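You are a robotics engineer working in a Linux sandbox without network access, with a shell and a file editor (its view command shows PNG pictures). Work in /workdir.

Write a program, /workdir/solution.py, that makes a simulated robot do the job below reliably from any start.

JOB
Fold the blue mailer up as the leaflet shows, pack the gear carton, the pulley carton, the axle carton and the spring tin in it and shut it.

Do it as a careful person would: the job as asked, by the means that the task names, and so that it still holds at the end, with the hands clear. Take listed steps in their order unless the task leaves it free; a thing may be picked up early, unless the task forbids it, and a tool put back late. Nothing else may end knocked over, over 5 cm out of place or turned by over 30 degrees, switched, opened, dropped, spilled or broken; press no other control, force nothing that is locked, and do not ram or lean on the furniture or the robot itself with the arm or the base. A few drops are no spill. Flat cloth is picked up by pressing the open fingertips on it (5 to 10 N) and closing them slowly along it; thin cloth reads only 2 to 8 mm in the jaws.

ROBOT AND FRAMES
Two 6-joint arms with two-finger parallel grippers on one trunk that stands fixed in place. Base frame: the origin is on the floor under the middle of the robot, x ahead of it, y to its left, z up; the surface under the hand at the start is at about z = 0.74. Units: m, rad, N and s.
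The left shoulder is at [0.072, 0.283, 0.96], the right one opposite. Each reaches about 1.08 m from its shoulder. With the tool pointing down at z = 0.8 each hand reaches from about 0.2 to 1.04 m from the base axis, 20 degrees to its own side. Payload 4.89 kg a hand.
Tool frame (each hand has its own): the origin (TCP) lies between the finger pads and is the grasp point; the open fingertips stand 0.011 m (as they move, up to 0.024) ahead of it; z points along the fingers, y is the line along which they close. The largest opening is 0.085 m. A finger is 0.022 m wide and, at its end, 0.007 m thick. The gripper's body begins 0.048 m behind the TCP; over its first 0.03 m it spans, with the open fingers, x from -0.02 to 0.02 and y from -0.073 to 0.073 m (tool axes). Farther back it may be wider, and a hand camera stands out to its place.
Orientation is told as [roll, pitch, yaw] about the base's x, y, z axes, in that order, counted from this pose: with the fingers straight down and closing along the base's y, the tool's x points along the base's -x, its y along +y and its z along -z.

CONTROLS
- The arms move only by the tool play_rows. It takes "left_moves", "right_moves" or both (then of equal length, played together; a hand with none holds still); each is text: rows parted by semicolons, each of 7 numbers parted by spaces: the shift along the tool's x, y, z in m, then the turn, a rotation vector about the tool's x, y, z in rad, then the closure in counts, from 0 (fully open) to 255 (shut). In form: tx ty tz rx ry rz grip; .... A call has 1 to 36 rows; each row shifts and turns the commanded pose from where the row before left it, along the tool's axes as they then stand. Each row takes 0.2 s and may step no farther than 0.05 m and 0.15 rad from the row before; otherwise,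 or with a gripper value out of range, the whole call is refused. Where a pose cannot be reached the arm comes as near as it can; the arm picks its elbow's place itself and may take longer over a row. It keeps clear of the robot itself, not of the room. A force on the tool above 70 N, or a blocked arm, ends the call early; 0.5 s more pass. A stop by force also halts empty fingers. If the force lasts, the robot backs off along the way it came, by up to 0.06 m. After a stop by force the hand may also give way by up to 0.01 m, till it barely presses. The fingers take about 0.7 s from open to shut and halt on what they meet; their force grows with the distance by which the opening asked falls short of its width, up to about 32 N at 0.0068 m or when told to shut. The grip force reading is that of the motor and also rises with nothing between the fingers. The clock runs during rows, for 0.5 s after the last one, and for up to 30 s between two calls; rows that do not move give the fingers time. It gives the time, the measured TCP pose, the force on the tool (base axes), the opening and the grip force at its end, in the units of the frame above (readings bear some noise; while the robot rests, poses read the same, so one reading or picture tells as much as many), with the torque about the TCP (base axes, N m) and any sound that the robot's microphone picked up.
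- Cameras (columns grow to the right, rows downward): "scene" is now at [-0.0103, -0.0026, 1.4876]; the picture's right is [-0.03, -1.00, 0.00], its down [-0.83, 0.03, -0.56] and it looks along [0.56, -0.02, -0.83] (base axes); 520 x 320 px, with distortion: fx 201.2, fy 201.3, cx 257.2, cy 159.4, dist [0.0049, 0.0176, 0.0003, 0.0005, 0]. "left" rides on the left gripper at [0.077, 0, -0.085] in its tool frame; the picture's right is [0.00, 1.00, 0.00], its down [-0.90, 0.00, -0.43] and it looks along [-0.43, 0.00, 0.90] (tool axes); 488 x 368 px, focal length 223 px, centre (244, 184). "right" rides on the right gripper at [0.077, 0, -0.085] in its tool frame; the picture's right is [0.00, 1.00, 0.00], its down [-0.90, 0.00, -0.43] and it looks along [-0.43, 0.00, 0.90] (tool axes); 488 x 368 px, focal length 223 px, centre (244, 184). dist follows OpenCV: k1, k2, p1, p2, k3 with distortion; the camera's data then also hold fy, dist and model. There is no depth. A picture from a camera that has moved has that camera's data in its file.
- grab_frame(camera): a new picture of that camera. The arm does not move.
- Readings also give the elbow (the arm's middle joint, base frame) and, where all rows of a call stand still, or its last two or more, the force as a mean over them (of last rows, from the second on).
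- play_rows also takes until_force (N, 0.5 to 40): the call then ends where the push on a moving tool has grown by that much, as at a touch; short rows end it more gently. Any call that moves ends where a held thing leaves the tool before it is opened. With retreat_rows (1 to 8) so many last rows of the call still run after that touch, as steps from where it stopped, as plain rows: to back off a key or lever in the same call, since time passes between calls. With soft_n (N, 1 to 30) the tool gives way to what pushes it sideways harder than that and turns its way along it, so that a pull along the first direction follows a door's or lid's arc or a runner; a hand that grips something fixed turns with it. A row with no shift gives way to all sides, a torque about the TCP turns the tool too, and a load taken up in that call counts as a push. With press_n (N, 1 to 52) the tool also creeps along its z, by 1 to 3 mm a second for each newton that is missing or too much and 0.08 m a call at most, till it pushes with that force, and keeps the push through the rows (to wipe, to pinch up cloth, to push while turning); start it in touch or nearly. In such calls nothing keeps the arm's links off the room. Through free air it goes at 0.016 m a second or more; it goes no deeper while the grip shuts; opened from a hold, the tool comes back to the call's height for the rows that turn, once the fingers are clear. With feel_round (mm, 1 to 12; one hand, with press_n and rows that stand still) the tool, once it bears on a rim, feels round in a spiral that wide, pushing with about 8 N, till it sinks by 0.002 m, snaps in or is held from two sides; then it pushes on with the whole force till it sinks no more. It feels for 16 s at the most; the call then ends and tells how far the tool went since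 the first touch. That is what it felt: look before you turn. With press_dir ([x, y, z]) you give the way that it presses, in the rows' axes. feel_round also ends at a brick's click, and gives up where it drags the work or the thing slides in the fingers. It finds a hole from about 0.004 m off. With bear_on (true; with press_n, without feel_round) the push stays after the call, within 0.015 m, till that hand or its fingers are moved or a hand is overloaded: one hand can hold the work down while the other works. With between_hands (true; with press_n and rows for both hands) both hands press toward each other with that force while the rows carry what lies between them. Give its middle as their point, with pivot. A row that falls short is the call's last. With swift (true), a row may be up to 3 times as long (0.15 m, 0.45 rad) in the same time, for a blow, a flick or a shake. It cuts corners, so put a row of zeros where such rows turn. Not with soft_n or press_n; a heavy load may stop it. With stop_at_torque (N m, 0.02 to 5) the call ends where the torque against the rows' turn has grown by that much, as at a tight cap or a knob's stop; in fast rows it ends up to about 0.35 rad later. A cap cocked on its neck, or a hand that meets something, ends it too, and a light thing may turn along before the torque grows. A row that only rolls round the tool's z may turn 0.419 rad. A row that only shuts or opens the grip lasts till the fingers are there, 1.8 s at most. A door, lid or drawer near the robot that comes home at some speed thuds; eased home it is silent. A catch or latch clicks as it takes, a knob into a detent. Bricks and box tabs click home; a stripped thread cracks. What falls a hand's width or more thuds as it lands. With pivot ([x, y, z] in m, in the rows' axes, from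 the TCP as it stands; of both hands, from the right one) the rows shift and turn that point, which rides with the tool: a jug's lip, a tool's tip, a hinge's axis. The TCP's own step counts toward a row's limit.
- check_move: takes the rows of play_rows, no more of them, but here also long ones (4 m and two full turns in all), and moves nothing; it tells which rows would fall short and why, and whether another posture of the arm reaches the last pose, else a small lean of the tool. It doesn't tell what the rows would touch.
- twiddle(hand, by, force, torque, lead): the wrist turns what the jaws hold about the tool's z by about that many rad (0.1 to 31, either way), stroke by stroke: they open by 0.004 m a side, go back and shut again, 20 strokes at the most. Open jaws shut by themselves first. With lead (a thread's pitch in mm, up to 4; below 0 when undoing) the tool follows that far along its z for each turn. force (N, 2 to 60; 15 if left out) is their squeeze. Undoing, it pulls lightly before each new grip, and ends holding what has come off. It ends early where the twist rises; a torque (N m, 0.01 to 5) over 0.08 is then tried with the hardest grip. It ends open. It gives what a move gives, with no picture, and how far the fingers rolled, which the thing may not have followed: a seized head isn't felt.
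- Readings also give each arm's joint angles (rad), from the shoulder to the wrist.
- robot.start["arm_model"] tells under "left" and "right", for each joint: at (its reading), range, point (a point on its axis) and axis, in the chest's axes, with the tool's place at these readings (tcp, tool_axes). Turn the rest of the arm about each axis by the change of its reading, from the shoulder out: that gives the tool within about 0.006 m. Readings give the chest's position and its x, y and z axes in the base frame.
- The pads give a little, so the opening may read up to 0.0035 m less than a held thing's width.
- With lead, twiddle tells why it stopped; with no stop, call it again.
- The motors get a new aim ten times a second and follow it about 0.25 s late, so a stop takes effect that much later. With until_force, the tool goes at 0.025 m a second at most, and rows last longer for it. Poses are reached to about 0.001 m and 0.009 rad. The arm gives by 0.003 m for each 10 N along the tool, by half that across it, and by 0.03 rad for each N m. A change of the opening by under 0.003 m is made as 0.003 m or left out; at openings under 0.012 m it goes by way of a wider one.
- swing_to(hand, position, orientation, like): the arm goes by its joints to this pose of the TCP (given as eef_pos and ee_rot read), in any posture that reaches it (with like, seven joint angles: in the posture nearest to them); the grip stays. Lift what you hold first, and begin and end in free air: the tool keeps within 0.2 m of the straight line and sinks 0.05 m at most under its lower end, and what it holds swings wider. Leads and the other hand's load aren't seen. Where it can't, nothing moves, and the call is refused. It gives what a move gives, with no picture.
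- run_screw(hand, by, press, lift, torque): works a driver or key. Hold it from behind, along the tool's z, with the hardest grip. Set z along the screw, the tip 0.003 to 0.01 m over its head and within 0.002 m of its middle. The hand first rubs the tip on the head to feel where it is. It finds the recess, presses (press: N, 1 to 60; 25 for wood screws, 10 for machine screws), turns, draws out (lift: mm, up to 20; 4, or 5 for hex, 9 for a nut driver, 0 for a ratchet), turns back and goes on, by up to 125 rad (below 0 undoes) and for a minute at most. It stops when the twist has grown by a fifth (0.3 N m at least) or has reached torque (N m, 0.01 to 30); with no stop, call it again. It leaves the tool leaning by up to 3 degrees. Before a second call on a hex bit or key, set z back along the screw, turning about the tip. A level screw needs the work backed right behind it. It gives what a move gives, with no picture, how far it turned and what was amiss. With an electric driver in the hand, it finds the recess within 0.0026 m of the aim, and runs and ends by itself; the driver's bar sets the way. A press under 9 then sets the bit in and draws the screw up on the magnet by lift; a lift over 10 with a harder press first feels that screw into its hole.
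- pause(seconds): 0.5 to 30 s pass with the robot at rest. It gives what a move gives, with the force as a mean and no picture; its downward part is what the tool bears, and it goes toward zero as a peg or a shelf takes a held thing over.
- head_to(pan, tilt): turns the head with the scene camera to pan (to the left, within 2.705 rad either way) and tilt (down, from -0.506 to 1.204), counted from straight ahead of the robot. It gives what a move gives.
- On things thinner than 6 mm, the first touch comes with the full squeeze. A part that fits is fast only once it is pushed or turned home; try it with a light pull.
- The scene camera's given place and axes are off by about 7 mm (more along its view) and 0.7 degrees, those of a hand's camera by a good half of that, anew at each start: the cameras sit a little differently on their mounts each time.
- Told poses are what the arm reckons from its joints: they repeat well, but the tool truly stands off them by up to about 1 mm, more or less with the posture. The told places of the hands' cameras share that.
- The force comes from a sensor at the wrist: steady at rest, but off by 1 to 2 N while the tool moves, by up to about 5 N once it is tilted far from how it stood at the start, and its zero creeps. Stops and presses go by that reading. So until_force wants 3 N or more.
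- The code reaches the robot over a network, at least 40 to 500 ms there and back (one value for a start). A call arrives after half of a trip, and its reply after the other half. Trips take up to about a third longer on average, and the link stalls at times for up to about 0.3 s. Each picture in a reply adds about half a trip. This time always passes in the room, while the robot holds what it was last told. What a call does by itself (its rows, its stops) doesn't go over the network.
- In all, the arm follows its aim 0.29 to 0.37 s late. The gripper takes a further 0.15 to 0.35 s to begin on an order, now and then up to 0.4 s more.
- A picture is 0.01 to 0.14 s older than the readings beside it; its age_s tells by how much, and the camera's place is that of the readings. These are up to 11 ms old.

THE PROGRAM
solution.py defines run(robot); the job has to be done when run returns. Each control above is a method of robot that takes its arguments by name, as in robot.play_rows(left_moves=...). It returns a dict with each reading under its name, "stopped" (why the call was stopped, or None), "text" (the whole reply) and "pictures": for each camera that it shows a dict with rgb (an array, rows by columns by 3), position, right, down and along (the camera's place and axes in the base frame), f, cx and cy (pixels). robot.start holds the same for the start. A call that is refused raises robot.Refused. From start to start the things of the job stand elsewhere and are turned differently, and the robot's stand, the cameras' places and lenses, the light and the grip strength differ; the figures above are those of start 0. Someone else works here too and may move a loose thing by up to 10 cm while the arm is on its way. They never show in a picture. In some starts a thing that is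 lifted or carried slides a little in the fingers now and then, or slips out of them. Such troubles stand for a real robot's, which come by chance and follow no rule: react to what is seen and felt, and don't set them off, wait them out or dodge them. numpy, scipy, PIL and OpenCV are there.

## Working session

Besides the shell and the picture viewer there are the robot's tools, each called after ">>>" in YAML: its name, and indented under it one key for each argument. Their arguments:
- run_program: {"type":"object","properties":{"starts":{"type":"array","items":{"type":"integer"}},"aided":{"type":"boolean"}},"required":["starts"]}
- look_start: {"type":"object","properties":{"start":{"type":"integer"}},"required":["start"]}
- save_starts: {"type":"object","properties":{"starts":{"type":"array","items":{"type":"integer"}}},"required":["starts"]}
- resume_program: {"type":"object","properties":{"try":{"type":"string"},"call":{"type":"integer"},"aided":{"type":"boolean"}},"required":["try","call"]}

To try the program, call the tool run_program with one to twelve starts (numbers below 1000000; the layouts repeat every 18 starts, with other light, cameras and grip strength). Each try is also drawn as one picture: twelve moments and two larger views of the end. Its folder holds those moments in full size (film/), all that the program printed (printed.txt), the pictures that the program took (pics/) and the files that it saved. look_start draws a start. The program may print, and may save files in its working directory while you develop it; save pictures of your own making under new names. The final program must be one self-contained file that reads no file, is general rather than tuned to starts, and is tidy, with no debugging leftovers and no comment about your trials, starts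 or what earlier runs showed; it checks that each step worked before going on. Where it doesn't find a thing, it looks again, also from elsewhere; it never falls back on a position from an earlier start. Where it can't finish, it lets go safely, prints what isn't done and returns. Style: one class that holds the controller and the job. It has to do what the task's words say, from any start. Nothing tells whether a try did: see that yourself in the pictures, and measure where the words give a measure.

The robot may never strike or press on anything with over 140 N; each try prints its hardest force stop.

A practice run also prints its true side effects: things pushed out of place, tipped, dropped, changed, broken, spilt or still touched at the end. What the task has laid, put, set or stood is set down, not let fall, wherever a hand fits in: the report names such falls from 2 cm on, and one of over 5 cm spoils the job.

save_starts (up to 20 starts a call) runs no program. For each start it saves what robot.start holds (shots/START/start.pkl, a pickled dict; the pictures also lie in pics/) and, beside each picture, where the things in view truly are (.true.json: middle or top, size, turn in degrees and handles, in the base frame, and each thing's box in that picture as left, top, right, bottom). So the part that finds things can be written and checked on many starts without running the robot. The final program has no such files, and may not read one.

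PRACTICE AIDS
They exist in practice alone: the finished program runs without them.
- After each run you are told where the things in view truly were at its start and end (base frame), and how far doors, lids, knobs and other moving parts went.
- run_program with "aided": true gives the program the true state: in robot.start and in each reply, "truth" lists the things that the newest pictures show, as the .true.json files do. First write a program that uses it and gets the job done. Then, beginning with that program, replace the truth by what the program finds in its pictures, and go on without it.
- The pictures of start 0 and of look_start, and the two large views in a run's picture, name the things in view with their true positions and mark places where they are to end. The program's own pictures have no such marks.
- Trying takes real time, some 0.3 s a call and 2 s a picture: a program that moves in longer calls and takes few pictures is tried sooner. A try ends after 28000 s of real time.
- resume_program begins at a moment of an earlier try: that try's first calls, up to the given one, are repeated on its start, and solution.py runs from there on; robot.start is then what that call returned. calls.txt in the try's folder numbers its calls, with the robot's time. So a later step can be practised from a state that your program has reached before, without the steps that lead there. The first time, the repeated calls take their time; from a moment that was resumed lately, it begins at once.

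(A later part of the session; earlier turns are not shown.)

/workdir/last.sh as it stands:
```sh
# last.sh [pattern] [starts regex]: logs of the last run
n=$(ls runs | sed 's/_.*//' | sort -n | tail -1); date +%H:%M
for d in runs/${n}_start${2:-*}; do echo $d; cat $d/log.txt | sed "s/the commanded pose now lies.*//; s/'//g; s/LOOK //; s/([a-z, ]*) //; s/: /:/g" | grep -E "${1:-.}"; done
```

>>> run_program:
  starts: [18,19,20,21,22,23,24,25,26,27,28,29]
  aided: true

```text
start 18: the program ran to its end; ended at 65 s after 74 calls; force stops 0; side effects: none; picture: runs/034_start18/film.png
truly, at the start (base frame, m): blue mailer middle [0.59, -0.084, 0.741], turned -81.0 degrees; gear carton middle [0.363, 0.074, 0.749], turned 155.0 degrees; blue mailer inside top [0.594, -0.083, 0.743], turned -81.0 degrees; pulley carton middle [0.485, 0.201, 0.749], turned -52.0 degrees; axle carton middle [0.432, 0.139, 0.748], turned -80.0 degrees; spring tin middle [0.498, 0.297, 0.749], turned -98.0 degrees; blue mailer right back ear middle [0.702, -0.199, 0.741], turned to 0.0 degrees (shut 90.0, open 0.0); blue mailer right wall top middle [0.619, -0.256, 0.741], turned to 0.0 degrees (shut 90.0, open 0.0); blue mailer right inner wall middle [0.625, -0.29, 0.741], turned to 0.0 degrees (shut 90.0, open 0.0); blue mailer right outer wall middle [0.613, -0.222, 0.741], turned to 0.0 degrees (shut 90.0, open 0.0); red magnet middle [0.784, -0.367, 0.759], turned -45.0 degrees; blue mailer right lid wing middle [0.793, -0.172, 0.741], turned to 0.0 degrees (shut 90.0, open 0.0); steel yoke ring middle [0.866, -0.301, 0.756], turned 135.0 degrees; leaflet middle [0.847, 0.252, 0.873], turned -39.0 degrees; blue mailer right front ear middle [0.521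, -0.229, 0.741], turned to -0.0 degrees (shut 90.0, open 0.0); blue mailer back wall middle [0.682, -0.068, 0.741], turned to -0.0 degrees (shut 90.0, open 0.0)
truly, at the end (base frame, m): blue mailer middle [0.578, -0.1, 0.742], turned -92.0 degrees; gear carton middle [0.363, 0.074, 0.749], turned 155.0 degrees; blue mailer inside top [0.582, -0.1, 0.743], turned -92.0 degrees; pulley carton middle [0.485, 0.201, 0.749], turned -52.0 degrees; axle carton middle [0.432, 0.139, 0.748], turned -80.0 degrees; spring tin middle [0.498, 0.297, 0.749], turned -98.0 degrees; blue mailer left outer wall middle [0.582, 0.04, 0.742], turned to 0.0 degrees (shut 90.0, open 0.0); blue mailer right outer wall middle [0.574, -0.24, 0.742], turned to -0.0 degrees (shut 90.0, open 0.0); blue mailer right wall top middle [0.573, -0.275, 0.742], turned to 0.3 degrees (shut 90.0, open 0.0); blue mailer left wall top middle [0.583, 0.074, 0.742], turned to 0.3 degrees (shut 90.0, open 0.0); blue mailer right inner wall middle [0.572, -0.309, 0.742], turned to -0.0 degrees (shut 90.0, open 0.0); blue mailer left inner wall middle [0.584, 0.109, 0.742], turned to -0.0 degrees (shut 90.0, open 0.0); blue mailer right front ear middle [0.482, -0.23, 0.742], turned to 0.1 degrees (shut 90.0, open 0.0); blue mailer left back ear middle [0.673, 0.029, 0.742], turned to 0.0 degrees (shut 90.0, open 0.0); blue mailer left front ear middle [0.49, 0.035, 0.742], turned to 0.0 degrees (shut 90.0, open 0.0); blue mailer right back ear middle [0.666, -0.235, 0.742], turned to 0.0 degrees (shut 90.0, open 0.0)
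truly, parts that move: blue mailer right back ear turns from 90 (shut) to 0 (open) degrees: 0 at the start, 0 to 0 on the way, 0 at the end; blue mailer right wall top turns from 90 (shut) to 0 (open) degrees: 0 at the start, 0 to 0.3 on the way, 0.3 at the end; blue mailer right inner wall turns from 90 (shut) to 0 (open) degrees: 0 at the start, 0 to 0 on the way, -0 at the end; blue mailer right outer wall turns from 90 (shut) to 0 (open) degrees: 0 at the start, 0 to 0 on the way, -0 at the end; blue mailer right lid wing turns from 90 (shut) to 0 (open) degrees: 0 at the start, 0 to 0 on the way, 0 at the end; blue mailer right front ear turns from 90 (shut) to 0 (open) degrees: -0 at the start, -0 to 0.1 on the way, 0.1 at the end; blue mailer back wall turns from 90 (shut) to 0 (open) degrees: -0 at the start, -0 to -0 on the way, -0 at the end; blue mailer left inner wall turns from 90 (shut) to 0 (open) degrees: 0 at the start, 0 to 0 on the way, -0 at the end

start 19: the program ran to its end; ended at 49 s after 62 calls; force stops 0; side effects: none; picture: runs/034_start19/film.png
truly, at the start (base frame, m): blue mailer middle [0.38, -0.501, 0.741], turned -98.0 degrees; gear carton middle [0.277, -0.084, 0.749], turned 109.0 degrees; blue mailer inside top [0.384, -0.502, 0.743], turned -98.0 degrees; pulley carton middle [0.277, -0.207, 0.749], turned 121.0 degrees; axle carton middle [0.541, -0.156, 0.748], turned -71.0 degrees; spring tin middle [0.377, -0.227, 0.749], turned -103.0 degrees; blue mailer back wall middle [0.472, -0.514, 0.741], turned to -0.0 degrees (shut 90.0, open 0.0); blue mailer lid middle [0.563, -0.526, 0.741], turned to -0.0 degrees (shut 90.0, open 0.0); blue mailer right back ear middle [0.453, -0.645, 0.741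], turned to 0.0 degrees (shut 90.0, open 0.0); blue mailer right lid wing middle [0.548, -0.645, 0.741], turned to 0.0 degrees (shut 90.0, open 0.0); blue mailer tuck flap middle [0.65, -0.537, 0.741], turned to -0.0 degrees (shut 90.0, open 0.0); blue mailer right outer wall middle [0.361, -0.64, 0.741], turned to 0.0 degrees (shut 90.0, open 0.0); blue mailer left lid wing middle [0.579, -0.406, 0.741], turned to 0.0 degrees (shut 90.0, open 0.0); blue mailer left back ear middle [0.488, -0.382, 0.741], turned to 0.0 degrees (shut 90.0, open 0.0); blue mailer right wall top middle [0.357, -0.675, 0.741], turned to 0.0 degrees (shut 90.0, open 0.0); blue mailer right inner wall middle [0.352, -0.709, 0.741], turned to 0.0 degrees (shut 90.0, open 0.0)
truly, at the end (base frame, m): blue mailer middle [0.38, -0.501, 0.741], turned -98.0 degrees; gear carton middle [0.277, -0.084, 0.749], turned 109.0 degrees; blue mailer inside top [0.384, -0.502, 0.743], turned -98.0 degrees; pulley carton middle [0.277, -0.207, 0.749], turned 121.0 degrees; axle carton middle [0.541, -0.156, 0.748], turned -71.0 degrees; spring tin middle [0.377, -0.227, 0.749], turned -103.0 degrees; steel yoke ring middle [0.4, -0.775, 0.756], turned 90.0 degrees; brown bearing bridge middle [0.52, -0.815, 0.744], turned -90.0 degrees; blue mailer right inner wall middle [0.352, -0.709, 0.741], turned to 0.0 degrees (shut 90.0, open 0.0); blue mailer right back ear middle [0.453, -0.645, 0.741], turned to 0.0 degrees (shut 90.0, open 0.0); red magnet middle [0.295, -0.764, 0.759], turned -90.0 degrees; blue mailer right wall top middle [0.357, -0.675, 0.741], turned to 0.0 degrees (shut 90.0, open 0.0); blue magnet middle [0.295, -0.839, 0.759], turned -90.0 degrees; blue mailer right outer wall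 middle [0.361, -0.64, 0.741], turned to 0.0 degrees (shut 90.0, open 0.0); blue mailer right lid wing middle [0.548, -0.645, 0.741], turned to 0.0 degrees (shut 90.0, open 0.0); motor foot middle [0.4, -0.94, 0.786], turned -90.0 degrees
truly, parts that move: blue mailer back wall turns from 90 (shut) to 0 (open) degrees: -0 at the start, -0 to -0 on the way, -0 at the end; blue mailer lid turns from 90 (shut) to 0 (open) degrees: -0 at the start, -0 to -0 on the way, -0 at the end; blue mailer right back ear turns from 90 (shut) to 0 (open) degrees: 0 at the start, 0 to 0 on the way, 0 at the end; blue mailer right lid wing turns from 90 (shut) to 0 (open) degrees: 0 at the start, 0 to 0 on the way, 0 at the end; blue mailer tuck flap turns from 90 (shut) to 0 (open) degrees: -0 at the start, -0 to -0 on the way, -0 at the end; blue mailer right outer wall turns from 90 (shut) to 0 (open) degrees: 0 at the start, 0 to 0 on the way, 0 at the end; blue mailer left lid wing turns from 90 (shut) to 0 (open) degrees: 0 at the start, 0 to 0 on the way, 0 at the end; blue mailer left back ear turns from 90 (shut) to 0 (open) degrees: 0 at the start, 0 to 0 on the way, 0 at the end

start 20: the program ran to its end; ended at 63 s after 74 calls; force stops 0; side effects: none; picture: runs/034_start20/film.png
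truly, at the start (base frame, m): blue mailer middle [0.393, -0.17, 0.741], turned -87.0 degrees; gear carton middle [0.542, 0.069, 0.749], turned 152.0 degrees; blue mailer inside top [0.397, -0.17, 0.743], turned -87.0 degrees; pulley carton middle [0.713, 0.126, 0.749], turned -66.0 degrees; axle carton middle [0.697, 0.02, 0.748], turned 145.0 degrees; spring tin middle [0.618, 0.179, 0.749], turned -125.0 degrees; blue mailer right lid wing middle [0.584, -0.281, 0.741], turned to 0.0 degrees (shut 90.0, open 0.0); blue mailer tuck flap middle [0.665, -0.156, 0.741], turned to -0.0 degrees (shut 90.0, open 0.0); blue mailer lid middle [0.577, -0.16, 0.741], turned to -0.0 degrees (shut 90.0, open 0.0); blue mailer right back ear middle [0.491, -0.298, 0.741], turned to 0.0 degrees (shut 90.0, open 0.0); leaflet middle [0.899, -0.155, 0.873], turned -90.0 degrees; blue mailer back wall middle [0.486, -0.165, 0.741], turned to -0.0 degrees (shut 90.0, open 0.0); blue mailer left lid wing middle [0.571, -0.04, 0.741], turned to 0.0 degrees (shut 90.0, open 0.0); blue mailer left inner wall middle [0.381, 0.038, 0.741], turned to 0.0 degrees (shut 90.0, open 0.0); blue mailer right outer wall middle [0.4, -0.31, 0.741], turned to 0.0 degrees (shut 90.0, open 0.0); blue mailer right wall top middle [0.402, -0.345, 0.741], turned to 0.0 degrees (shut 90.0, open 0.0)
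truly, at the end (base frame, m): blue mailer middle [0.381, -0.185, 0.742], turned -97.0 degrees; gear carton middle [0.542, 0.069, 0.749], turned 152.0 degrees; blue mailer inside top [0.385, -0.186, 0.743], turned -97.0 degrees; pulley carton middle [0.713, 0.126, 0.749], turned -66.0 degrees; axle carton middle [0.697, 0.02, 0.748], turned 145.0 degrees; spring tin middle [0.618, 0.179, 0.749], turned -125.0 degrees; blue mailer left outer wall middle [0.397, -0.046, 0.742], turned to 0.0 degrees (shut 90.0, open 0.0); blue mailer right outer wall middle [0.364, -0.324, 0.741], turned to -0.0 degrees (shut 90.0, open 0.0); blue mailer right wall top middle [0.36, -0.359, 0.742], turned to 0.4 degrees (shut 90.0, open 0.0); blue mailer left wall top middle [0.401, -0.012, 0.742], turned to 0.3 degrees (shut 90.0, open 0.0); blue mailer right inner wall middle [0.356, -0.393, 0.742], turned to -0.0 degrees (shut 90.0, open 0.0); blue mailer left inner wall middle [0.405, 0.022, 0.742], turned to -0.0 degrees (shut 90.0, open 0.0); blue mailer right front ear middle [0.274, -0.306, 0.742], turned to 0.0 degrees (shut 90.0, open 0.0); blue mailer left back ear middle [0.487, -0.065, 0.742], turned to 0.0 degrees (shut 90.0, open 0.0); blue mailer left front ear middle [0.305, -0.043, 0.742], turned to 0.0 degrees (shut 90.0, open 0.0); blue mailer right back ear middle [0.456, -0.328, 0.742], turned to 0.0 degrees (shut 90.0, open 0.0)
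truly, parts that move: blue mailer right lid wing turns from 90 (shut) to 0 (open) degrees: 0 at the start, 0 to 0 on the way, 0 at the end; blue mailer tuck flap turns from 90 (shut) to 0 (open) degrees: -0 at the start, -0 to -0 on the way, -0 at the end; blue mailer lid turns from 90 (shut) to 0 (open) degrees: -0 at the start, -0 to -0 on the way, -0 at the end; blue mailer right back ear turns from 90 (shut) to 0 (open) degrees: 0 at the start, 0 to 0 on the way, 0 at the end; blue mailer back wall turns from 90 (shut) to 0 (open) degrees: -0 at the start, -0 to -0 on the way, 0 at the end; blue mailer left lid wing turns from 90 (shut) to 0 (open) degrees: 0 at the start, 0 to 0 on the way, 0 at the end; blue mailer left inner wall turns from 90 (shut) to 0 (open) degrees: 0 at the start, 0 to 0 on the way, -0 at the end; blue mailer right outer wall turns from 90 (shut) to 0 (open) degrees: 0 at the start, 0 to 0 on the way, -0 at the end

start 21: the program ran to its end; ended at 40 s after 62 calls; force stops 0; side effects: none; picture: runs/034_start21/film.png
truly, at the start (base frame, m): blue mailer middle [0.668, -0.099, 0.741], turned 22.0 degrees; gear carton middle [0.365, -0.037, 0.749], turned -176.0 degrees; blue mailer inside top [0.666, -0.096, 0.743], turned 22.0 degrees; pulley carton middle [0.336, 0.098, 0.749], turned 85.0 degrees; axle carton middle [0.393, 0.141, 0.748], turned -47.0 degrees; spring tin middle [0.476, 0.205, 0.749], turned -178.0 degrees; blue mailer left front ear middle [0.58, -0.234, 0.741], turned to -0.0 degrees (shut 90.0, open 0.0); blue mailer left outer wall middle [0.538, -0.152, 0.741], turned to 0.0 degrees (shut 90.0, open 0.0); blue mailer left wall top middle [0.506, -0.165, 0.741], turned to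 0.0 degrees (shut 90.0, open 0.0); blue mailer front wall middle [0.703, -0.185, 0.741], turned to 0.0 degrees (shut 90.0, open 0.0); blue mailer left inner wall middle [0.474, -0.178, 0.741], turned to 0.0 degrees (shut 90.0, open 0.0); blue mailer tuck flap middle [0.564, 0.153, 0.741], turned to -0.0 degrees (shut 90.0, open 0.0); blue mailer left back ear middle [0.51, -0.065, 0.741], turned to 0.0 degrees (shut 90.0, open 0.0); blue mailer back wall middle [0.632, -0.013, 0.741], turned to -0.0 degrees (shut 90.0, open 0.0); blue mailer lid middle [0.598, 0.071, 0.741], turned to -0.0 degrees (shut 90.0, open 0.0); blue mailer right lid wing middle [0.709, 0.118, 0.741], turned to 0.0 degrees (shut 90.0, open 0.0)
truly, at the end (base frame, m): blue mailer middle [0.668, -0.099, 0.741], turned 22.0 degrees; gear carton middle [0.365, -0.037, 0.749], turned -176.0 degrees; blue mailer inside top [0.666, -0.096, 0.743], turned 22.0 degrees; pulley carton middle [0.336, 0.098, 0.749], turned 85.0 degrees; axle carton middle [0.393, 0.141, 0.748], turned -47.0 degrees; spring tin middle [0.476, 0.205, 0.749], turned -178.0 degrees; door lever middle [0.573, 0.66, 1.021], turned to -0.0 degrees (shut 0.0, open 40.0); door middle [0.369, 0.864, 0.999], turned to 0.0 degrees (shut 0.0, open 100.0)
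truly, parts that move: blue mailer left front ear turns from 90 (shut) to 0 (open) degrees: -0 at the start, -0 to -0 on the way, -0 at the end; blue mailer left outer wall turns from 90 (shut) to 0 (open) degrees: 0 at the start, 0 to 0 on the way, 0 at the end; blue mailer left wall top turns from 90 (shut) to 0 (open) degrees: 0 at the start, 0 to 0 on the way, 0 at the end; blue mailer front wall turns from 90 (shut) to 0 (open) degrees: 0 at the start, 0 to 0 on the way, 0 at the end; blue mailer left inner wall turns from 90 (shut) to 0 (open) degrees: 0 at the start, 0 to 0 on the way, 0 at the end; blue mailer tuck flap turns from 90 (shut) to 0 (open) degrees: -0 at the start, -0 to -0 on the way, -0 at the end; blue mailer left back ear turns from 90 (shut) to 0 (open) degrees: 0 at the start, 0 to 0 on the way, 0 at the end; blue mailer back wall turns from 90 (shut) to 0 (open) degrees: -0 at the start, -0 to -0 on the way, -0 at the end

start 22: the program ran to its end; ended at 62 s after 74 calls; force stops 0; side effects: none; picture: runs/034_start22/film.png
truly, at the start (base frame, m): blue mailer middle [0.383, -0.185, 0.741], turned -63.0 degrees; gear carton middle [0.322, 0.159, 0.749], turned -94.0 degrees; blue mailer inside top [0.387, -0.184, 0.743], turned -63.0 degrees; pulley carton middle [0.609, 0.124, 0.749], turned -175.0 degrees; axle carton middle [0.485, 0.128, 0.748], turned 151.0 degrees; spring tin middle [0.258, 0.065, 0.749], turned -174.0 degrees; leaflet middle [0.799, -0.14, 0.873], turned -91.0 degrees; blue mailer left lid wing middle [0.494, 0.006, 0.741], turned to 0.0 degrees (shut 90.0, open 0.0); blue mailer right lid wing middle [0.603, -0.208, 0.741], turned to 0.0 degrees (shut 90.0, open 0.0); blue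 mailer tuck flap middle [0.626, -0.062, 0.741], turned to -0.0 degrees (shut 90.0, open 0.0); blue mailer right back ear middle [0.525, -0.262, 0.741], turned to 0.0 degrees (shut 90.0, open 0.0); blue mailer right inner wall middle [0.478, -0.372, 0.741], turned to 0.0 degrees (shut 90.0, open 0.0); leaflet middle [0.719, -0.69, 0.873], turned -90.0 degrees; blue mailer right wall top middle [0.463, -0.341, 0.741], turned to 0.0 degrees (shut 90.0, open 0.0); brown bearing bridge middle [0.52, -0.565, 0.744], turned -90.0 degrees; blue mailer left back ear middle [0.405, -0.026, 0.741], turned to 0.0 degrees (shut 90.0, open 0.0)
truly, at the end (base frame, m): blue mailer middle [0.37, -0.201, 0.742], turned -74.0 degrees; gear carton middle [0.322, 0.159, 0.749], turned -94.0 degrees; blue mailer inside top [0.374, -0.2, 0.743], turned -74.0 degrees; pulley carton middle [0.609, 0.124, 0.749], turned -175.0 degrees; axle carton middle [0.485, 0.128, 0.748], turned 151.0 degrees; spring tin middle [0.258, 0.065, 0.749], turned -174.0 degrees; blue mailer left outer wall middle [0.331, -0.067, 0.742], turned to 0.0 degrees (shut 90.0, open 0.0); blue mailer right outer wall middle [0.409, -0.336, 0.741], turned to -0.0 degrees (shut 90.0, open 0.0); blue mailer left wall top middle [0.322, -0.033, 0.742], turned to 0.2 degrees (shut 90.0, open 0.0); blue mailer right wall top middle [0.418, -0.369, 0.742], turned to 0.3 degrees (shut 90.0, open 0.0); blue mailer left inner wall middle [0.312, 0.0, 0.742], turned to -0.0 degrees (shut 90.0, open 0.0); blue mailer right inner wall middle [0.428, -0.402, 0.742], turned to -0.0 degrees (shut 90.0, open 0.0); blue mailer right front ear middle [0.318, -0.354, 0.742], turned to -0.0 degrees (shut 90.0, open 0.0); blue mailer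 left back ear middle [0.422, -0.049, 0.742], turned to 0.0 degrees (shut 90.0, open 0.0); blue mailer left front ear middle [0.245, -0.099, 0.742], turned to 0.0 degrees (shut 90.0, open 0.0); blue mailer right back ear middle [0.495, -0.303, 0.742], turned to 0.0 degrees (shut 90.0, open 0.0)
truly, parts that move: blue mailer left lid wing turns from 90 (shut) to 0 (open) degrees: 0 at the start, 0 to 0 on the way, 0 at the end; blue mailer right lid wing turns from 90 (shut) to 0 (open) degrees: 0 at the start, 0 to 0 on the way, 0 at the end; blue mailer tuck flap turns from 90 (shut) to 0 (open) degrees: -0 at the start, -0 to -0 on the way, -0 at the end; blue mailer right back ear turns from 90 (shut) to 0 (open) degrees: 0 at the start, 0 to 0 on the way, 0 at the end; blue mailer right inner wall turns from 90 (shut) to 0 (open) degrees: 0 at the start, 0 to 0 on the way, -0 at the end; blue mailer right wall top turns from 90 (shut) to 0 (open) degrees: 0 at the start, 0 to 0.3 on the way, 0.3 at the end; blue mailer left back ear turns from 90 (shut) to 0 (open) degrees: 0 at the start, 0 to 0 on the way, 0 at the end; blue mailer right front ear turns from 90 (shut) to 0 (open) degrees: -0 at the start, -0 to -0 on the way, -0 at the end

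start 23: the program ran to its end; ended at 56 s after 73 calls; force stops 0; side effects: none; picture: runs/034_start23/film.png
truly, at the start (base frame, m): blue mailer middle [0.713, -0.103, 0.741], turned -53.0 degrees; gear carton middle [0.57, 0.165, 0.749], turned 113.0 degrees; blue mailer inside top [0.716, -0.1, 0.743], turned -53.0 degrees; pulley carton middle [0.464, 0.001, 0.749], turned 100.0 degrees; axle carton middle [0.633, 0.22, 0.748], turned 148.0 degrees; spring tin middle [0.525, 0.096, 0.749], turned -137.0 degrees; blue mailer left inner wall middle [0.587, 0.064, 0.741], turned to 0.0 degrees (shut 90.0, open 0.0); blue mailer front wall middle [0.639, -0.158, 0.741], turned to 0.0 degrees (shut 90.0, open 0.0); blue mailer right front ear middle [0.719, -0.263, 0.741], turned to -0.0 degrees (shut 90.0, open 0.0); blue mailer left wall top middle [0.607, 0.037, 0.741], turned to 0.0 degrees (shut 90.0, open 0.0); blue mailer left back ear middle [0.706, 0.058, 0.741], turned to 0.0 degrees (shut 90.0, open 0.0); blue mailer left front ear middle [0.56, -0.052, 0.741], turned to -0.0 degrees (shut 90.0, open 0.0); blue mailer right outer wall middle [0.797, -0.214, 0.741], turned to 0.0 degrees (shut 90.0, open 0.0); blue mailer left outer wall middle [0.628, 0.009, 0.741], turned to 0.0 degrees (shut 90.0, open 0.0); blue mailer left lid wing middle [0.788, 0.105, 0.741], turned to 0.0 degrees (shut 90.0, open 0.0); blue mailer right wall top middle [0.818, -0.242, 0.741], turned to 0.0 degrees (shut 90.0, open 0.0)
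truly, at the end (base frame, m): blue mailer middle [0.699, -0.117, 0.742], turned -65.0 degrees; gear carton middle [0.57, 0.165, 0.749], turned 113.0 degrees; blue mailer inside top [0.703, -0.116, 0.743], turned -65.0 degrees; pulley carton middle [0.464, 0.001, 0.749], turned 100.0 degrees; axle carton middle [0.633, 0.22, 0.748], turned 148.0 degrees; spring tin middle [0.525, 0.096, 0.749], turned -137.0 degrees; blue mailer right outer wall middle [0.759, -0.244, 0.741], turned to -0.0 degrees (shut 90.0, open 0.0); blue mailer left outer wall middle [0.639, 0.009, 0.742], turned to 0.0 degrees (shut 90.0, open 0.0); blue mailer right wall top middle [0.774, -0.275, 0.742], turned to 0.3 degrees (shut 90.0, open 0.0); blue mailer left wall top middle [0.624, 0.041, 0.742], turned to 0.1 degrees (shut 90.0, open 0.0); blue mailer right inner wall middle [0.789, -0.306, 0.742], turned to -0.0 degrees (shut 90.0, open 0.0); blue mailer left inner wall middle [0.61, 0.072, 0.742], turned to -0.0 degrees (shut 90.0, open 0.0); blue mailer right front ear middle [0.673, -0.276, 0.742], turned to 0.0 degrees (shut 90.0, open 0.0); blue mailer left front ear middle [0.56, -0.037, 0.742], turned to 0.0 degrees (shut 90.0, open 0.0); blue mailer left back ear middle [0.725, 0.041, 0.742], turned to 0.0 degrees (shut 90.0, open 0.0); blue mailer right back ear middle [0.839, -0.198, 0.742], turned to 0.0 degrees (shut 90.0, open 0.0)
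truly, parts that move: blue mailer left inner wall turns from 90 (shut) to 0 (open) degrees: 0 at the start, 0 to 0 on the way, -0 at the end; blue mailer front wall turns from 90 (shut) to 0 (open) degrees: 0 at the start, 0 to 0 on the way, 0 at the end; blue mailer right front ear turns from 90 (shut) to 0 (open) degrees: -0 at the start, -0 to -0 on the way, 0 at the end; blue mailer left wall top turns from 90 (shut) to 0 (open) degrees: 0 at the start, 0 to 0.1 on the way, 0.1 at the end; blue mailer left back ear turns from 90 (shut) to 0 (open) degrees: 0 at the start, 0 to 0 on the way, 0 at the end; blue mailer left front ear turns from 90 (shut) to 0 (open) degrees: -0 at the start, -0 to -0 on the way, 0 at the end; blue mailer right outer wall turns from 90 (shut) to 0 (open) degrees: 0 at the start, 0 to 0 on the way, -0 at the end; blue mailer left outer wall turns from 90 (shut) to 0 (open) degrees: 0 at the start, 0 to 0 on the way, 0 at the end

start 24: the program ran to its end; ended at 84 s after 74 calls; force stops 0; side effects: none; picture: runs/034_start24/film.png
truly, at the start (base frame, m): blue mailer middle [0.597, -0.092, 0.741], turned -38.0 degrees; gear carton middle [0.358, 0.093, 0.749], turned -126.0 degrees; blue mailer inside top [0.6, -0.089, 0.743], turned -38.0 degrees; pulley carton middle [0.321, 0.189, 0.749], turned 115.0 degrees; axle carton middle [0.438, 0.172, 0.748], turned -32.0 degrees; spring tin middle [0.53, 0.19, 0.749], turned 15.0 degrees; leaflet middle [0.891, 0.233, 0.873], turned -45.0 degrees; blue mailer left lid wing middle [0.615, 0.128, 0.741], turned to 0.0 degrees (shut 90.0, open 0.0); blue mailer right outer wall middle [0.708, -0.177, 0.741], turned to 0.0 degrees (shut 90.0, open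 0.0); blue mailer right wall top middle [0.736, -0.199, 0.741], turned to 0.0 degrees (shut 90.0, open 0.0); blue mailer right front ear middle [0.646, -0.245, 0.741], turned to -0.0 degrees (shut 90.0, open 0.0); blue mailer tuck flap middle [0.763, 0.124, 0.741], turned to -0.0 degrees (shut 90.0, open 0.0); blue mailer front wall middle [0.541, -0.165, 0.741], turned to 0.0 degrees (shut 90.0, open 0.0); blue mailer right back ear middle [0.758, -0.1, 0.741], turned to 0.0 degrees (shut 90.0, open 0.0); blue mailer back wall middle [0.654, -0.018, 0.741], turned to -0.0 degrees (shut 90.0, open 0.0); blue mailer right inner wall middle [0.763, -0.22, 0.741], turned to 0.0 degrees (shut 90.0, open 0.0)
truly, at the end (base frame, m): blue mailer middle [0.583, -0.107, 0.742], turned -48.0 degrees; gear carton middle [0.358, 0.093, 0.749], turned -126.0 degrees; blue mailer inside top [0.586, -0.104, 0.743], turned -48.0 degrees; pulley carton middle [0.321, 0.189, 0.749], turned 115.0 degrees; axle carton middle [0.438, 0.172, 0.748], turned -32.0 degrees; spring tin middle [0.53, 0.19, 0.749], turned 15.0 degrees; blue mailer left outer wall middle [0.49, -0.002, 0.741], turned to -0.0 degrees (shut 90.0, open 0.0); blue mailer right outer wall middle [0.676, -0.212, 0.741], turned to -0.0 degrees (shut 90.0, open 0.0); blue mailer left wall top middle [0.467, 0.024, 0.742], turned to 0.2 degrees (shut 90.0, open 0.0); blue mailer right wall top middle [0.7, -0.238, 0.742], turned to 0.3 degrees (shut 90.0, open 0.0); blue mailer left inner wall middle [0.444, 0.049, 0.742], turned to -0.0 degrees (shut 90.0, open 0.0); blue mailer right inner wall middle [0.722, -0.263, 0.742], turned to -0.0 degrees (shut 90.0, open 0.0); blue mailer right front ear middle [0.603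, -0.267, 0.742], turned to 0.3 degrees (shut 90.0, open 0.0); blue mailer left back ear middle [0.564, 0.053, 0.742], turned to 0.0 degrees (shut 90.0, open 0.0); blue mailer left front ear middle [0.427, -0.069, 0.742], turned to 0.0 degrees (shut 90.0, open 0.0); blue mailer right back ear middle [0.74, -0.145, 0.742], turned to 0.0 degrees (shut 90.0, open 0.0)
truly, parts that move: blue mailer left lid wing turns from 90 (shut) to 0 (open) degrees: 0 at the start, 0 to 0 on the way, 0 at the end; blue mailer right outer wall turns from 90 (shut) to 0 (open) degrees: 0 at the start, 0 to 0 on the way, -0 at the end; blue mailer right wall top turns from 90 (shut) to 0 (open) degrees: 0 at the start, 0 to 0.3 on the way, 0.3 at the end; blue mailer right front ear turns from 90 (shut) to 0 (open) degrees: -0 at the start, -0 to 0.3 on the way, 0.3 at the end; blue mailer tuck flap turns from 90 (shut) to 0 (open) degrees: -0 at the start, -0 to -0 on the way, -0 at the end; blue mailer front wall turns from 90 (shut) to 0 (open) degrees: 0 at the start, 0 to 0 on the way, 0 at the end; blue mailer right back ear turns from 90 (shut) to 0 (open) degrees: 0 at the start, 0 to 0 on the way, 0 at the end; blue mailer back wall turns from 90 (shut) to 0 (open) degrees: -0 at the start, -0 to -0 on the way, -0 at the end

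start 25: the program ran to its end; ended at 74 s after 73 calls; force stops 0; side effects: none; picture: runs/034_start25/film.png
truly, at the start (base frame, m): blue mailer middle [0.441, -0.196, 0.741], turned -86.0 degrees; gear carton middle [0.318, 0.055, 0.749], turned -71.0 degrees; blue mailer inside top [0.444, -0.196, 0.743], turned -86.0 degrees; pulley carton middle [0.58, 0.05, 0.749], turned -77.0 degrees; axle carton middle [0.583, 0.147, 0.748], turned 13.0 degrees; spring tin middle [0.661, 0.052, 0.749], turned -34.0 degrees; blue mailer right back ear middle [0.541, -0.322, 0.741], turned to 0.0 degrees (shut 90.0, open 0.0); blue mailer right lid wing middle [0.634, -0.303, 0.741], turned to 0.0 degrees (shut 90.0, open 0.0); blue mailer back wall middle [0.533, -0.19, 0.741], turned to -0.0 degrees (shut 90.0, open 0.0); blue mailer right outer wall middle [0.45, -0.336, 0.741], turned to 0.0 degrees (shut 90.0, open 0.0); blue mailer lid middle [0.625, -0.183, 0.741], turned to -0.0 degrees (shut 90.0, open 0.0); blue mailer right wall top middle [0.453, -0.371, 0.741], turned to 0.0 degrees (shut 90.0, open 0.0); blue mailer right inner wall middle [0.455, -0.405, 0.741], turned to 0.0 degrees (shut 90.0, open 0.0); blue mailer right front ear middle [0.358, -0.335, 0.741], turned to -0.0 degrees (shut 90.0, open 0.0); blue mailer tuck flap middle [0.712, -0.177, 0.741], turned to -0.0 degrees (shut 90.0, open 0.0); blue mailer front wall middle [0.348, -0.203, 0.741], turned to 0.0 degrees (shut 90.0, open 0.0)
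truly, at the end (base frame, m): blue mailer middle [0.425, -0.213, 0.742], turned -97.0 degrees; gear carton middle [0.318, 0.055, 0.749], turned -71.0 degrees; blue mailer inside top [0.429, -0.213, 0.743], turned -97.0 degrees; pulley carton middle [0.58, 0.05, 0.749], turned -77.0 degrees; axle carton middle [0.583, 0.147, 0.748], turned 13.0 degrees; spring tin middle [0.661, 0.052, 0.749], turned -34.0 degrees; blue mailer right outer wall middle [0.408, -0.352, 0.741], turned to -0.0 degrees (shut 90.0, open 0.0); blue mailer right wall top middle [0.403, -0.386, 0.742], turned to 0.3 degrees (shut 90.0, open 0.0); blue mailer left wall top middle [0.446, -0.039, 0.742], turned to 0.1 degrees (shut 90.0, open 0.0); blue mailer left outer wall middle [0.442, -0.074, 0.742], turned to 0.0 degrees (shut 90.0, open 0.0); blue mailer left inner wall middle [0.45, -0.005, 0.742], turned to -0.0 degrees (shut 90.0, open 0.0); blue mailer right inner wall middle [0.399, -0.42, 0.742], turned to -0.0 degrees (shut 90.0, open 0.0); blue mailer right front ear middle [0.318, -0.333, 0.742], turned to 0.0 degrees (shut 90.0, open 0.0); blue mailer left front ear middle [0.35, -0.07, 0.742], turned to 0.0 degrees (shut 90.0, open 0.0); blue mailer right back ear middle [0.5, -0.355, 0.742], turned to 0.0 degrees (shut 90.0, open 0.0); blue mailer left back ear middle [0.532, -0.092, 0.742], turned to 0.0 degrees (shut 90.0, open 0.0)
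truly, parts that move: blue mailer right back ear turns from 90 (shut) to 0 (open) degrees: 0 at the start, 0 to 0 on the way, 0 at the end; blue mailer right lid wing turns from 90 (shut) to 0 (open) degrees: 0 at the start, 0 to 0 on the way, 0 at the end; blue mailer back wall turns from 90 (shut) to 0 (open) degrees: -0 at the start, -0 to -0 on the way, -0 at the end; blue mailer right outer wall turns from 90 (shut) to 0 (open) degrees: 0 at the start, 0 to 0 on the way, -0 at the end; blue mailer lid turns from 90 (shut) to 0 (open) degrees: -0 at the start, -0 to -0 on the way, -0 at the end; blue mailer right wall top turns from 90 (shut) to 0 (open) degrees: 0 at the start, 0 to 0.3 on the way, 0.3 at the end; blue mailer right inner wall turns from 90 (shut) to 0 (open) degrees: 0 at the start, 0 to 0 on the way, -0 at the end; blue mailer right front ear turns from 90 (shut) to 0 (open) degrees: -0 at the start, -0 to -0 on the way, 0 at the end

start 26: the program ran to its end; ended at 60 s after 74 calls; force stops 0; side effects: none; picture: runs/034_start26/film.png
truly, at the start (base frame, m): blue mailer middle [0.39, -0.137, 0.741], turned -113.0 degrees; gear carton middle [0.251, 0.169, 0.749], turned 71.0 degrees; blue mailer inside top [0.394, -0.138, 0.743], turned -113.0 degrees; pulley carton middle [0.673, 0.102, 0.749], turned 31.0 degrees; axle carton middle [0.564, 0.102, 0.748], turned 127.0 degrees; spring tin middle [0.372, 0.161, 0.749], turned -112.0 degrees; leaflet middle [0.792, -0.183, 0.873], turned -90.0 degrees; blue mailer lid middle [0.56, -0.209, 0.741], turned to -0.0 degrees (shut 90.0, open 0.0); blue mailer left lid wing middle [0.608, -0.098, 0.741], turned to 0.0 degrees (shut 90.0, open 0.0); blue mailer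 tuck flap middle [0.641, -0.243, 0.741], turned to -0.0 degrees (shut 90.0, open 0.0); blue mailer back wall middle [0.476, -0.173, 0.741], turned to -0.0 degrees (shut 90.0, open 0.0); blue mailer left back ear middle [0.526, -0.05, 0.741], turned to 0.0 degrees (shut 90.0, open 0.0); blue mailer right lid wing middle [0.514, -0.32, 0.741], turned to 0.0 degrees (shut 90.0, open 0.0); blue mailer left outer wall middle [0.445, -0.008, 0.741], turned to 0.0 degrees (shut 90.0, open 0.0); blue mailer right back ear middle [0.423, -0.294, 0.741], turned to 0.0 degrees (shut 90.0, open 0.0); blue mailer left wall top middle [0.458, 0.024, 0.741], turned to 0.0 degrees (shut 90.0, open 0.0)
truly, at the end (base frame, m): blue mailer middle [0.389, -0.137, 0.741], turned -114.0 degrees; gear carton middle [0.251, 0.169, 0.749], turned 71.0 degrees; blue mailer inside top [0.393, -0.139, 0.743], turned -114.0 degrees; pulley carton middle [0.673, 0.102, 0.749], turned 31.0 degrees; axle carton middle [0.564, 0.102, 0.748], turned 127.0 degrees; spring tin middle [0.372, 0.161, 0.749], turned -112.0 degrees; blue mailer left outer wall middle [0.445, -0.009, 0.742], turned to 0.0 degrees (shut 90.0, open 0.0); blue mailer left wall top middle [0.459, 0.023, 0.742], turned to 0.1 degrees (shut 90.0, open 0.0); blue mailer left inner wall middle [0.473, 0.054, 0.742], turned to -0.0 degrees (shut 90.0, open 0.0); blue mailer left back ear middle [0.526, -0.053, 0.742], turned to 0.0 degrees (shut 90.0, open 0.0); blue mailer left front ear middle [0.358, 0.021, 0.742], turned to 0.0 degrees (shut 90.0, open 0.0); blue mailer right outer wall middle [0.333, -0.266, 0.742], turned to 0.0 degrees (shut 90.0, open 0.0); blue mailer right wall top middle [0.319, -0.298, 0.742], turned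 to -0.0 degrees (shut 90.0, open 0.0); blue mailer right inner wall middle [0.305, -0.329, 0.742], turned to -0.0 degrees (shut 90.0, open 0.0); blue mailer right back ear middle [0.42, -0.295, 0.741], turned to 0.0 degrees (shut 90.0, open 0.0); blue mailer right front ear middle [0.252, -0.222, 0.742], turned to 0.0 degrees (shut 90.0, open 0.0)
truly, parts that move: blue mailer lid turns from 90 (shut) to 0 (open) degrees: -0 at the start, -0 to -0 on the way, -0 at the end; blue mailer left lid wing turns from 90 (shut) to 0 (open) degrees: 0 at the start, 0 to 0 on the way, 0 at the end; blue mailer tuck flap turns from 90 (shut) to 0 (open) degrees: -0 at the start, -0 to -0 on the way, -0 at the end; blue mailer back wall turns from 90 (shut) to 0 (open) degrees: -0 at the start, -0 to -0 on the way, -0 at the end; blue mailer left back ear turns from 90 (shut) to 0 (open) degrees: 0 at the start, 0 to 0 on the way, 0 at the end; blue mailer right lid wing turns from 90 (shut) to 0 (open) degrees: 0 at the start, 0 to 0 on the way, 0 at the end; blue mailer left outer wall turns from 90 (shut) to 0 (open) degrees: 0 at the start, 0 to 0 on the way, 0 at the end; blue mailer right back ear turns from 90 (shut) to 0 (open) degrees: 0 at the start, 0 to 0 on the way, 0 at the end

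start 27: the program ran to its end; ended at 58 s after 73 calls; force stops 0; side effects: none; picture: runs/034_start27/film.png
truly, at the start (base frame, m): blue mailer middle [0.582, -0.135, 0.741], turned -65.0 degrees; gear carton middle [0.333, 0.046, 0.749], turned -19.0 degrees; blue mailer inside top [0.585, -0.133, 0.743], turned -65.0 degrees; pulley carton middle [0.377, 0.149, 0.749], turned -41.0 degrees; axle carton middle [0.468, 0.167, 0.748], turned -50.0 degrees; spring tin middle [0.54, 0.229, 0.749], turned 123.0 degrees; blue mailer right back ear middle [0.721, -0.215, 0.741], turned to 0.0 degrees (shut 90.0, open 0.0); blue mailer right outer wall middle [0.641, -0.261, 0.741], turned to 0.0 degrees (shut 90.0, open 0.0); blue mailer back wall middle [0.666, -0.095, 0.741], turned to -0.0 degrees (shut 90.0, open 0.0); blue mailer right wall top middle [0.656, -0.293, 0.741], turned to 0.0 degrees (shut 90.0, open 0.0); blue mailer right inner wall middle [0.671, -0.324, 0.741], turned to 0.0 degrees (shut 90.0, open 0.0); blue mailer right front ear middle [0.555, -0.293, 0.741], turned to -0.0 degrees (shut 90.0, open 0.0); blue mailer front wall middle [0.498, -0.174, 0.741], turned to 0.0 degrees (shut 90.0, open 0.0); blue mailer right lid wing middle [0.801, -0.164, 0.741], turned to 0.0 degrees (shut 90.0, open 0.0); blue mailer lid middle [0.748, -0.056, 0.741], turned to -0.0 degrees (shut 90.0, open 0.0); blue mailer left back ear middle [0.608, 0.024, 0.741], turned to 0.0 degrees (shut 90.0, open 0.0)
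truly, at the end (base frame, m): blue mailer middle [0.57, -0.15, 0.742], turned -76.0 degrees; gear carton middle [0.333, 0.046, 0.749], turned -19.0 degrees; blue mailer inside top [0.574, -0.149, 0.743], turned -76.0 degrees; pulley carton middle [0.377, 0.149, 0.749], turned -41.0 degrees; axle carton middle [0.468, 0.167, 0.748], turned -50.0 degrees; spring tin middle [0.54, 0.229, 0.749], turned 123.0 degrees; blue mailer right outer wall middle [0.603, -0.286, 0.742], turned to -0.0 degrees (shut 90.0, open 0.0); blue mailer left outer wall middle [0.536, -0.014, 0.742], turned to 0.0 degrees (shut 90.0, open 0.0); blue mailer right wall top middle [0.612, -0.32, 0.742], turned to 0.3 degrees (shut 90.0, open 0.0); blue mailer left wall top middle [0.528, 0.02, 0.742], turned to 0.1 degrees (shut 90.0, open 0.0); blue mailer left inner wall middle [0.519, 0.053, 0.742], turned to -0.0 degrees (shut 90.0, open 0.0); blue mailer right inner wall middle [0.62, -0.353, 0.742], turned to -0.0 degrees (shut 90.0, open 0.0); blue mailer right front ear middle [0.513, -0.3, 0.742], turned to 0.0 degrees (shut 90.0, open 0.0); blue mailer left front ear middle [0.449, -0.043, 0.742], turned to 0.0 degrees (shut 90.0, open 0.0); blue mailer left back ear middle [0.627, 0.001, 0.742], turned to 0.0 degrees (shut 90.0, open 0.0); blue mailer right back ear middle [0.691, -0.256, 0.742], turned to 0.0 degrees (shut 90.0, open 0.0)
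truly, parts that move: blue mailer right back ear turns from 90 (shut) to 0 (open) degrees: 0 at the start, 0 to 0 on the way, 0 at the end; blue mailer right outer wall turns from 90 (shut) to 0 (open) degrees: 0 at the start, 0 to 0 on the way, -0 at the end; blue mailer back wall turns from 90 (shut) to 0 (open) degrees: -0 at the start, -0 to -0 on the way, -0 at the end; blue mailer right wall top turns from 90 (shut) to 0 (open) degrees: 0 at the start, 0 to 0.3 on the way, 0.3 at the end; blue mailer right inner wall turns from 90 (shut) to 0 (open) degrees: 0 at the start, 0 to 0 on the way, -0 at the end; blue mailer right front ear turns from 90 (shut) to 0 (open) degrees: -0 at the start, -0 to -0 on the way, 0 at the end; blue mailer front wall turns from 90 (shut) to 0 (open) degrees: 0 at the start, 0 to 0 on the way, 0 at the end; blue mailer right lid wing turns from 90 (shut) to 0 (open) degrees: 0 at the start, 0 to 0 on the way, 0 at the end

start 28: the program ran to its end; ended at 82 s after 75 calls; force stops 0; side effects: none; picture: runs/034_start28/film.png
truly, at the start (base frame, m): blue mailer middle [0.585, -0.127, 0.741], turned -53.0 degrees; gear carton middle [0.314, -0.01, 0.749], turned 73.0 degrees; blue mailer inside top [0.589, -0.124, 0.743], turned -53.0 degrees; pulley carton middle [0.357, 0.105, 0.749], turned -82.0 degrees; axle carton middle [0.559, 0.129, 0.748], turned -146.0 degrees; spring tin middle [0.44, 0.225, 0.749], turned -146.0 degrees; blue mailer right front ear middle [0.593, -0.288, 0.741], turned to -0.0 degrees (shut 90.0, open 0.0); blue mailer front wall middle [0.512, -0.183, 0.741], turned to 0.0 degrees (shut 90.0, open 0.0); blue mailer right outer wall middle [0.671, -0.238, 0.741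], turned to 0.0 degrees (shut 90.0, open 0.0); blue mailer right wall top middle [0.692, -0.266, 0.741], turned to 0.0 degrees (shut 90.0, open 0.0); blue mailer right inner wall middle [0.713, -0.293, 0.741], turned to 0.0 degrees (shut 90.0, open 0.0); blue mailer right back ear middle [0.739, -0.176, 0.741], turned to 0.0 degrees (shut 90.0, open 0.0); blue mailer left front ear middle [0.432, -0.077, 0.741], turned to -0.0 degrees (shut 90.0, open 0.0); blue mailer back wall middle [0.659, -0.07, 0.741], turned to -0.0 degrees (shut 90.0, open 0.0); blue mailer left outer wall middle [0.5, -0.016, 0.741], turned to 0.0 degrees (shut 90.0, open 0.0); leaflet middle [0.887, 0.172, 0.873], turned -45.0 degrees
truly, at the end (base frame, m): blue mailer middle [0.571, -0.143, 0.742], turned -64.0 degrees; gear carton middle [0.314, -0.01, 0.749], turned 73.0 degrees; blue mailer inside top [0.575, -0.141, 0.743], turned -64.0 degrees; pulley carton middle [0.357, 0.105, 0.749], turned -82.0 degrees; axle carton middle [0.559, 0.129, 0.748], turned -146.0 degrees; spring tin middle [0.44, 0.225, 0.749], turned -146.0 degrees; blue mailer left outer wall middle [0.51, -0.017, 0.742], turned to 0.0 degrees (shut 90.0, open 0.0); blue mailer right outer wall middle [0.633, -0.268, 0.742], turned to -0.0 degrees (shut 90.0, open 0.0); blue mailer left wall top middle [0.494, 0.014, 0.742], turned to 0.2 degrees (shut 90.0, open 0.0); blue mailer right wall top middle [0.648, -0.3, 0.742], turned to 0.3 degrees (shut 90.0, open 0.0); blue mailer left inner wall middle [0.479, 0.045, 0.742], turned to -0.0 degrees (shut 90.0, open 0.0); blue mailer right inner wall middle [0.663, -0.331, 0.742], turned to -0.0 degrees (shut 90.0, open 0.0); blue mailer right front ear middle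 [0.547, -0.302, 0.742], turned to 0.2 degrees (shut 90.0, open 0.0); blue mailer left back ear middle [0.596, 0.017, 0.742], turned to 0.0 degrees (shut 90.0, open 0.0); blue mailer left front ear middle [0.431, -0.064, 0.742], turned to 0.0 degrees (shut 90.0, open 0.0); blue mailer right back ear middle [0.712, -0.221, 0.742], turned to 0.0 degrees (shut 90.0, open 0.0)
truly, parts that move: blue mailer right front ear turns from 90 (shut) to 0 (open) degrees: -0 at the start, -0 to 0.2 on the way, 0.2 at the end; blue mailer front wall turns from 90 (shut) to 0 (open) degrees: 0 at the start, 0 to 0 on the way, 0 at the end; blue mailer right outer wall turns from 90 (shut) to 0 (open) degrees: 0 at the start, 0 to 0 on the way, -0 at the end; blue mailer right wall top turns from 90 (shut) to 0 (open) degrees: 0 at the start, 0 to 0.3 on the way, 0.3 at the end; blue mailer right inner wall turns from 90 (shut) to 0 (open) degrees: 0 at the start, 0 to 0 on the way, -0 at the end; blue mailer right back ear turns from 90 (shut) to 0 (open) degrees: 0 at the start, 0 to 0 on the way, 0 at the end; blue mailer left front ear turns from 90 (shut) to 0 (open) degrees: -0 at the start, -0 to -0 on the way, 0 at the end; blue mailer back wall turns from 90 (shut) to 0 (open) degrees: -0 at the start, -0 to -0 on the way, -0 at the end

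start 29: the program ran to its end; ended at 76 s after 73 calls; force stops 0; side effects: none; picture: runs/034_start29/film.png
truly, at the start (base frame, m): blue mailer middle [0.632, -0.073, 0.741], turned -40.0 degrees; gear carton middle [0.374, 0.087, 0.749], turned -47.0 degrees; blue mailer inside top [0.634, -0.07, 0.743], turned -40.0 degrees; pulley carton middle [0.473, 0.188, 0.749], turned 21.0 degrees; axle carton middle [0.578, 0.215, 0.748], turned 90.0 degrees; spring tin middle [0.63, 0.304, 0.749], turned -99.0 degrees; blue mailer front wall middle [0.572, -0.145, 0.741], turned to 0.0 degrees (shut 90.0, open 0.0); blue mailer left front ear middle [0.471, -0.059, 0.741], turned to -0.0 degrees (shut 90.0, open 0.0); blue mailer left outer wall middle [0.524, 0.016, 0.741], turned to 0.0 degrees (shut 90.0, open 0.0); blue mailer right front ear middle [0.674, -0.229, 0.741], turned to -0.0 degrees (shut 90.0, open 0.0); blue mailer left wall top middle [0.497, 0.039, 0.741], turned to 0.0 degrees (shut 90.0, open 0.0); blue mailer right outer wall middle [0.739, -0.163, 0.741], turned to 0.0 degrees (shut 90.0, open 0.0); blue mailer back wall middle [0.691, -0.002, 0.741], turned to -0.0 degrees (shut 90.0, open 0.0); blue mailer left lid wing middle [0.658, 0.146, 0.741], turned to 0.0 degrees (shut 90.0, open 0.0); blue mailer left inner wall middle [0.471, 0.061, 0.741], turned to 0.0 degrees (shut 90.0, open 0.0); blue mailer left back ear middle [0.589, 0.082, 0.741], turned to 0.0 degrees (shut 90.0, open 0.0)
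truly, at the end (base frame, m): blue mailer middle [0.618, -0.088, 0.742], turned -51.0 degrees; gear carton middle [0.374, 0.087, 0.749], turned -47.0 degrees; blue mailer inside top [0.621, -0.085, 0.743], turned -51.0 degrees; pulley carton middle [0.473, 0.188, 0.749], turned 21.0 degrees; axle carton middle [0.578, 0.215, 0.748], turned 90.0 degrees; spring tin middle [0.63, 0.304, 0.749], turned -99.0 degrees; blue mailer right outer wall middle [0.705, -0.197, 0.742], turned to -0.0 degrees (shut 90.0, open 0.0); blue mailer left outer wall middle [0.53, 0.021, 0.741], turned to -0.0 degrees (shut 90.0, open 0.0); blue mailer right wall top middle [0.727, -0.225, 0.742], turned to 0.3 degrees (shut 90.0, open 0.0); blue mailer left wall top middle [0.509, 0.049, 0.742], turned to 0.1 degrees (shut 90.0, open 0.0); blue mailer right inner wall middle [0.748, -0.251, 0.742], turned to -0.0 degrees (shut 90.0, open 0.0); blue mailer left inner wall middle [0.487, 0.075, 0.742], turned to -0.0 degrees (shut 90.0, open 0.0); blue mailer right front ear middle [0.629, -0.249, 0.742], turned to 0.3 degrees (shut 90.0, open 0.0); blue mailer left front ear middle [0.463, -0.042, 0.742], turned to 0.0 degrees (shut 90.0, open 0.0); blue mailer left back ear middle [0.607, 0.073, 0.742], turned to 0.0 degrees (shut 90.0, open 0.0); blue mailer right back ear middle [0.772, -0.134, 0.742], turned to 0.0 degrees (shut 90.0, open 0.0)
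truly, parts that move: blue mailer front wall turns from 90 (shut) to 0 (open) degrees: 0 at the start, 0 to 0 on the way, 0 at the end; blue mailer left front ear turns from 90 (shut) to 0 (open) degrees: -0 at the start, -0 to -0 on the way, 0 at the end; blue mailer left outer wall turns from 90 (shut) to 0 (open) degrees: 0 at the start, 0 to 0 on the way, -0 at the end; blue mailer right front ear turns from 90 (shut) to 0 (open) degrees: -0 at the start, -0 to 0.3 on the way, 0.3 at the end; blue mailer left wall top turns from 90 (shut) to 0 (open) degrees: 0 at the start, 0 to 0.1 on the way, 0.1 at the end; blue mailer right outer wall turns from 90 (shut) to 0 (open) degrees: 0 at the start, 0 to 0 on the way, -0 at the end; blue mailer back wall turns from 90 (shut) to 0 (open) degrees: -0 at the start, -0 to -0 on the way, -0 at the end; blue mailer left lid wing turns from 90 (shut) to 0 (open) degrees: 0 at the start, 0 to 0 on the way, 0 at the end
```

```bash
cd /workdir && sh last.sh 'slid|!' | cut -c1-130; cat runs/034_start18/log.txt | grep -A12 CM | head -14 | cut -c1-300
```

```text
19:29
runs/034_start18
#34 slid {} @-5 9 1 y-92 t0
#38 slidfree {} @-5 8 2 y-92 t0
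runs/034_start19
   ! left hand out of reach, approached as far as the arm can:row 6 (row 6:the arm would meet
   ! left hand out of reach, approached as far as the arm can:row 1 (row 1:the arm would meet
   ! left hand out of reach, approached as far as the arm can:row 1 (row 1:the arm would meet
   ! left hand out of reach, approached as far as the arm can:row 1 (row 1:the arm would meet
   ! left hand out of reach, approached as far as the arm can:row 4 (row 4:joint 3 at its end
runs/034_start20
   ! right hand out of reach, approached as far as the arm can:row 11 (row 11:the arm would m
#34 slid {} @-7 7 1 y-97 t0
#38 slidfree {} @-7 7 2 y-97 t0
runs/034_start21
runs/034_start22
#34 slid {} @-2 9 1 y-74 t0
#38 slidfree {} @-2 8 2 y-74 t0
runs/034_start23
#34 slid {} @-3 9 1 y-65 t0
#37 slidfree {} @-3 8 2 y-65 t0
runs/034_start24
#34 slid {} @0 9 1 y-48 t0
#38 slidfree {} @-0 8 2 y-48 t0
runs/034_start25
#34 slid {} @-4 3 1 y-97 t0
#37 slidfree {} @-4 3 2 y-97 t0
runs/034_start26
   ! right hand out of reach, approached as far as the arm can:row 23 (row 23:the arm would m
   ! right hand out of reach, approached as far as the arm can:row 1 (row 1:the arm would mee
   ! right hand out of reach, approached as far as the arm can:row 1 (row 1:the arm would mee
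#34 slid {} @-27 3 1 y-114 t0
#38 slidfree {} @-27 3 1 y-114 t0
runs/034_start27
#34 slid {} @-4 9 2 y-76 t0
#37 slidfree {} @-4 9 2 y-76 t0
runs/034_start28
#34 slid {} @-2 8 1 y-64 t0
   ! stopped in row 3 (right hand):the held thing left the tool; the commanded pose is now the
#39 slidfree {} @-1 7 2 y-64 t0
runs/034_start29
#34 slid {} @-1 9 1 y-51 t0
#37 slidfree {} @-1 8 2 y-51 t0
CM 330 -50 -115 
   front: every row is in reach 
   frontpress: every row is in reach 
   fearR: every row is in reach 
   fearL: every row is in reach 
   bearR: right hand would fall short: row 2 (row 2: the arm would meet the robot's body; short by 0.111 m and 0.0 rad; another posture of the arm reaches the last pose) 
   bearL: every row is in reach 
   holdR: every row is in reach 
   holdL: every row is in reach 
   close: every row is in reach 
   wingR: every row is in reach 
   wingL: every row is in reach 
   sideH: every row is in reach
CM 390 -450 -115 
```

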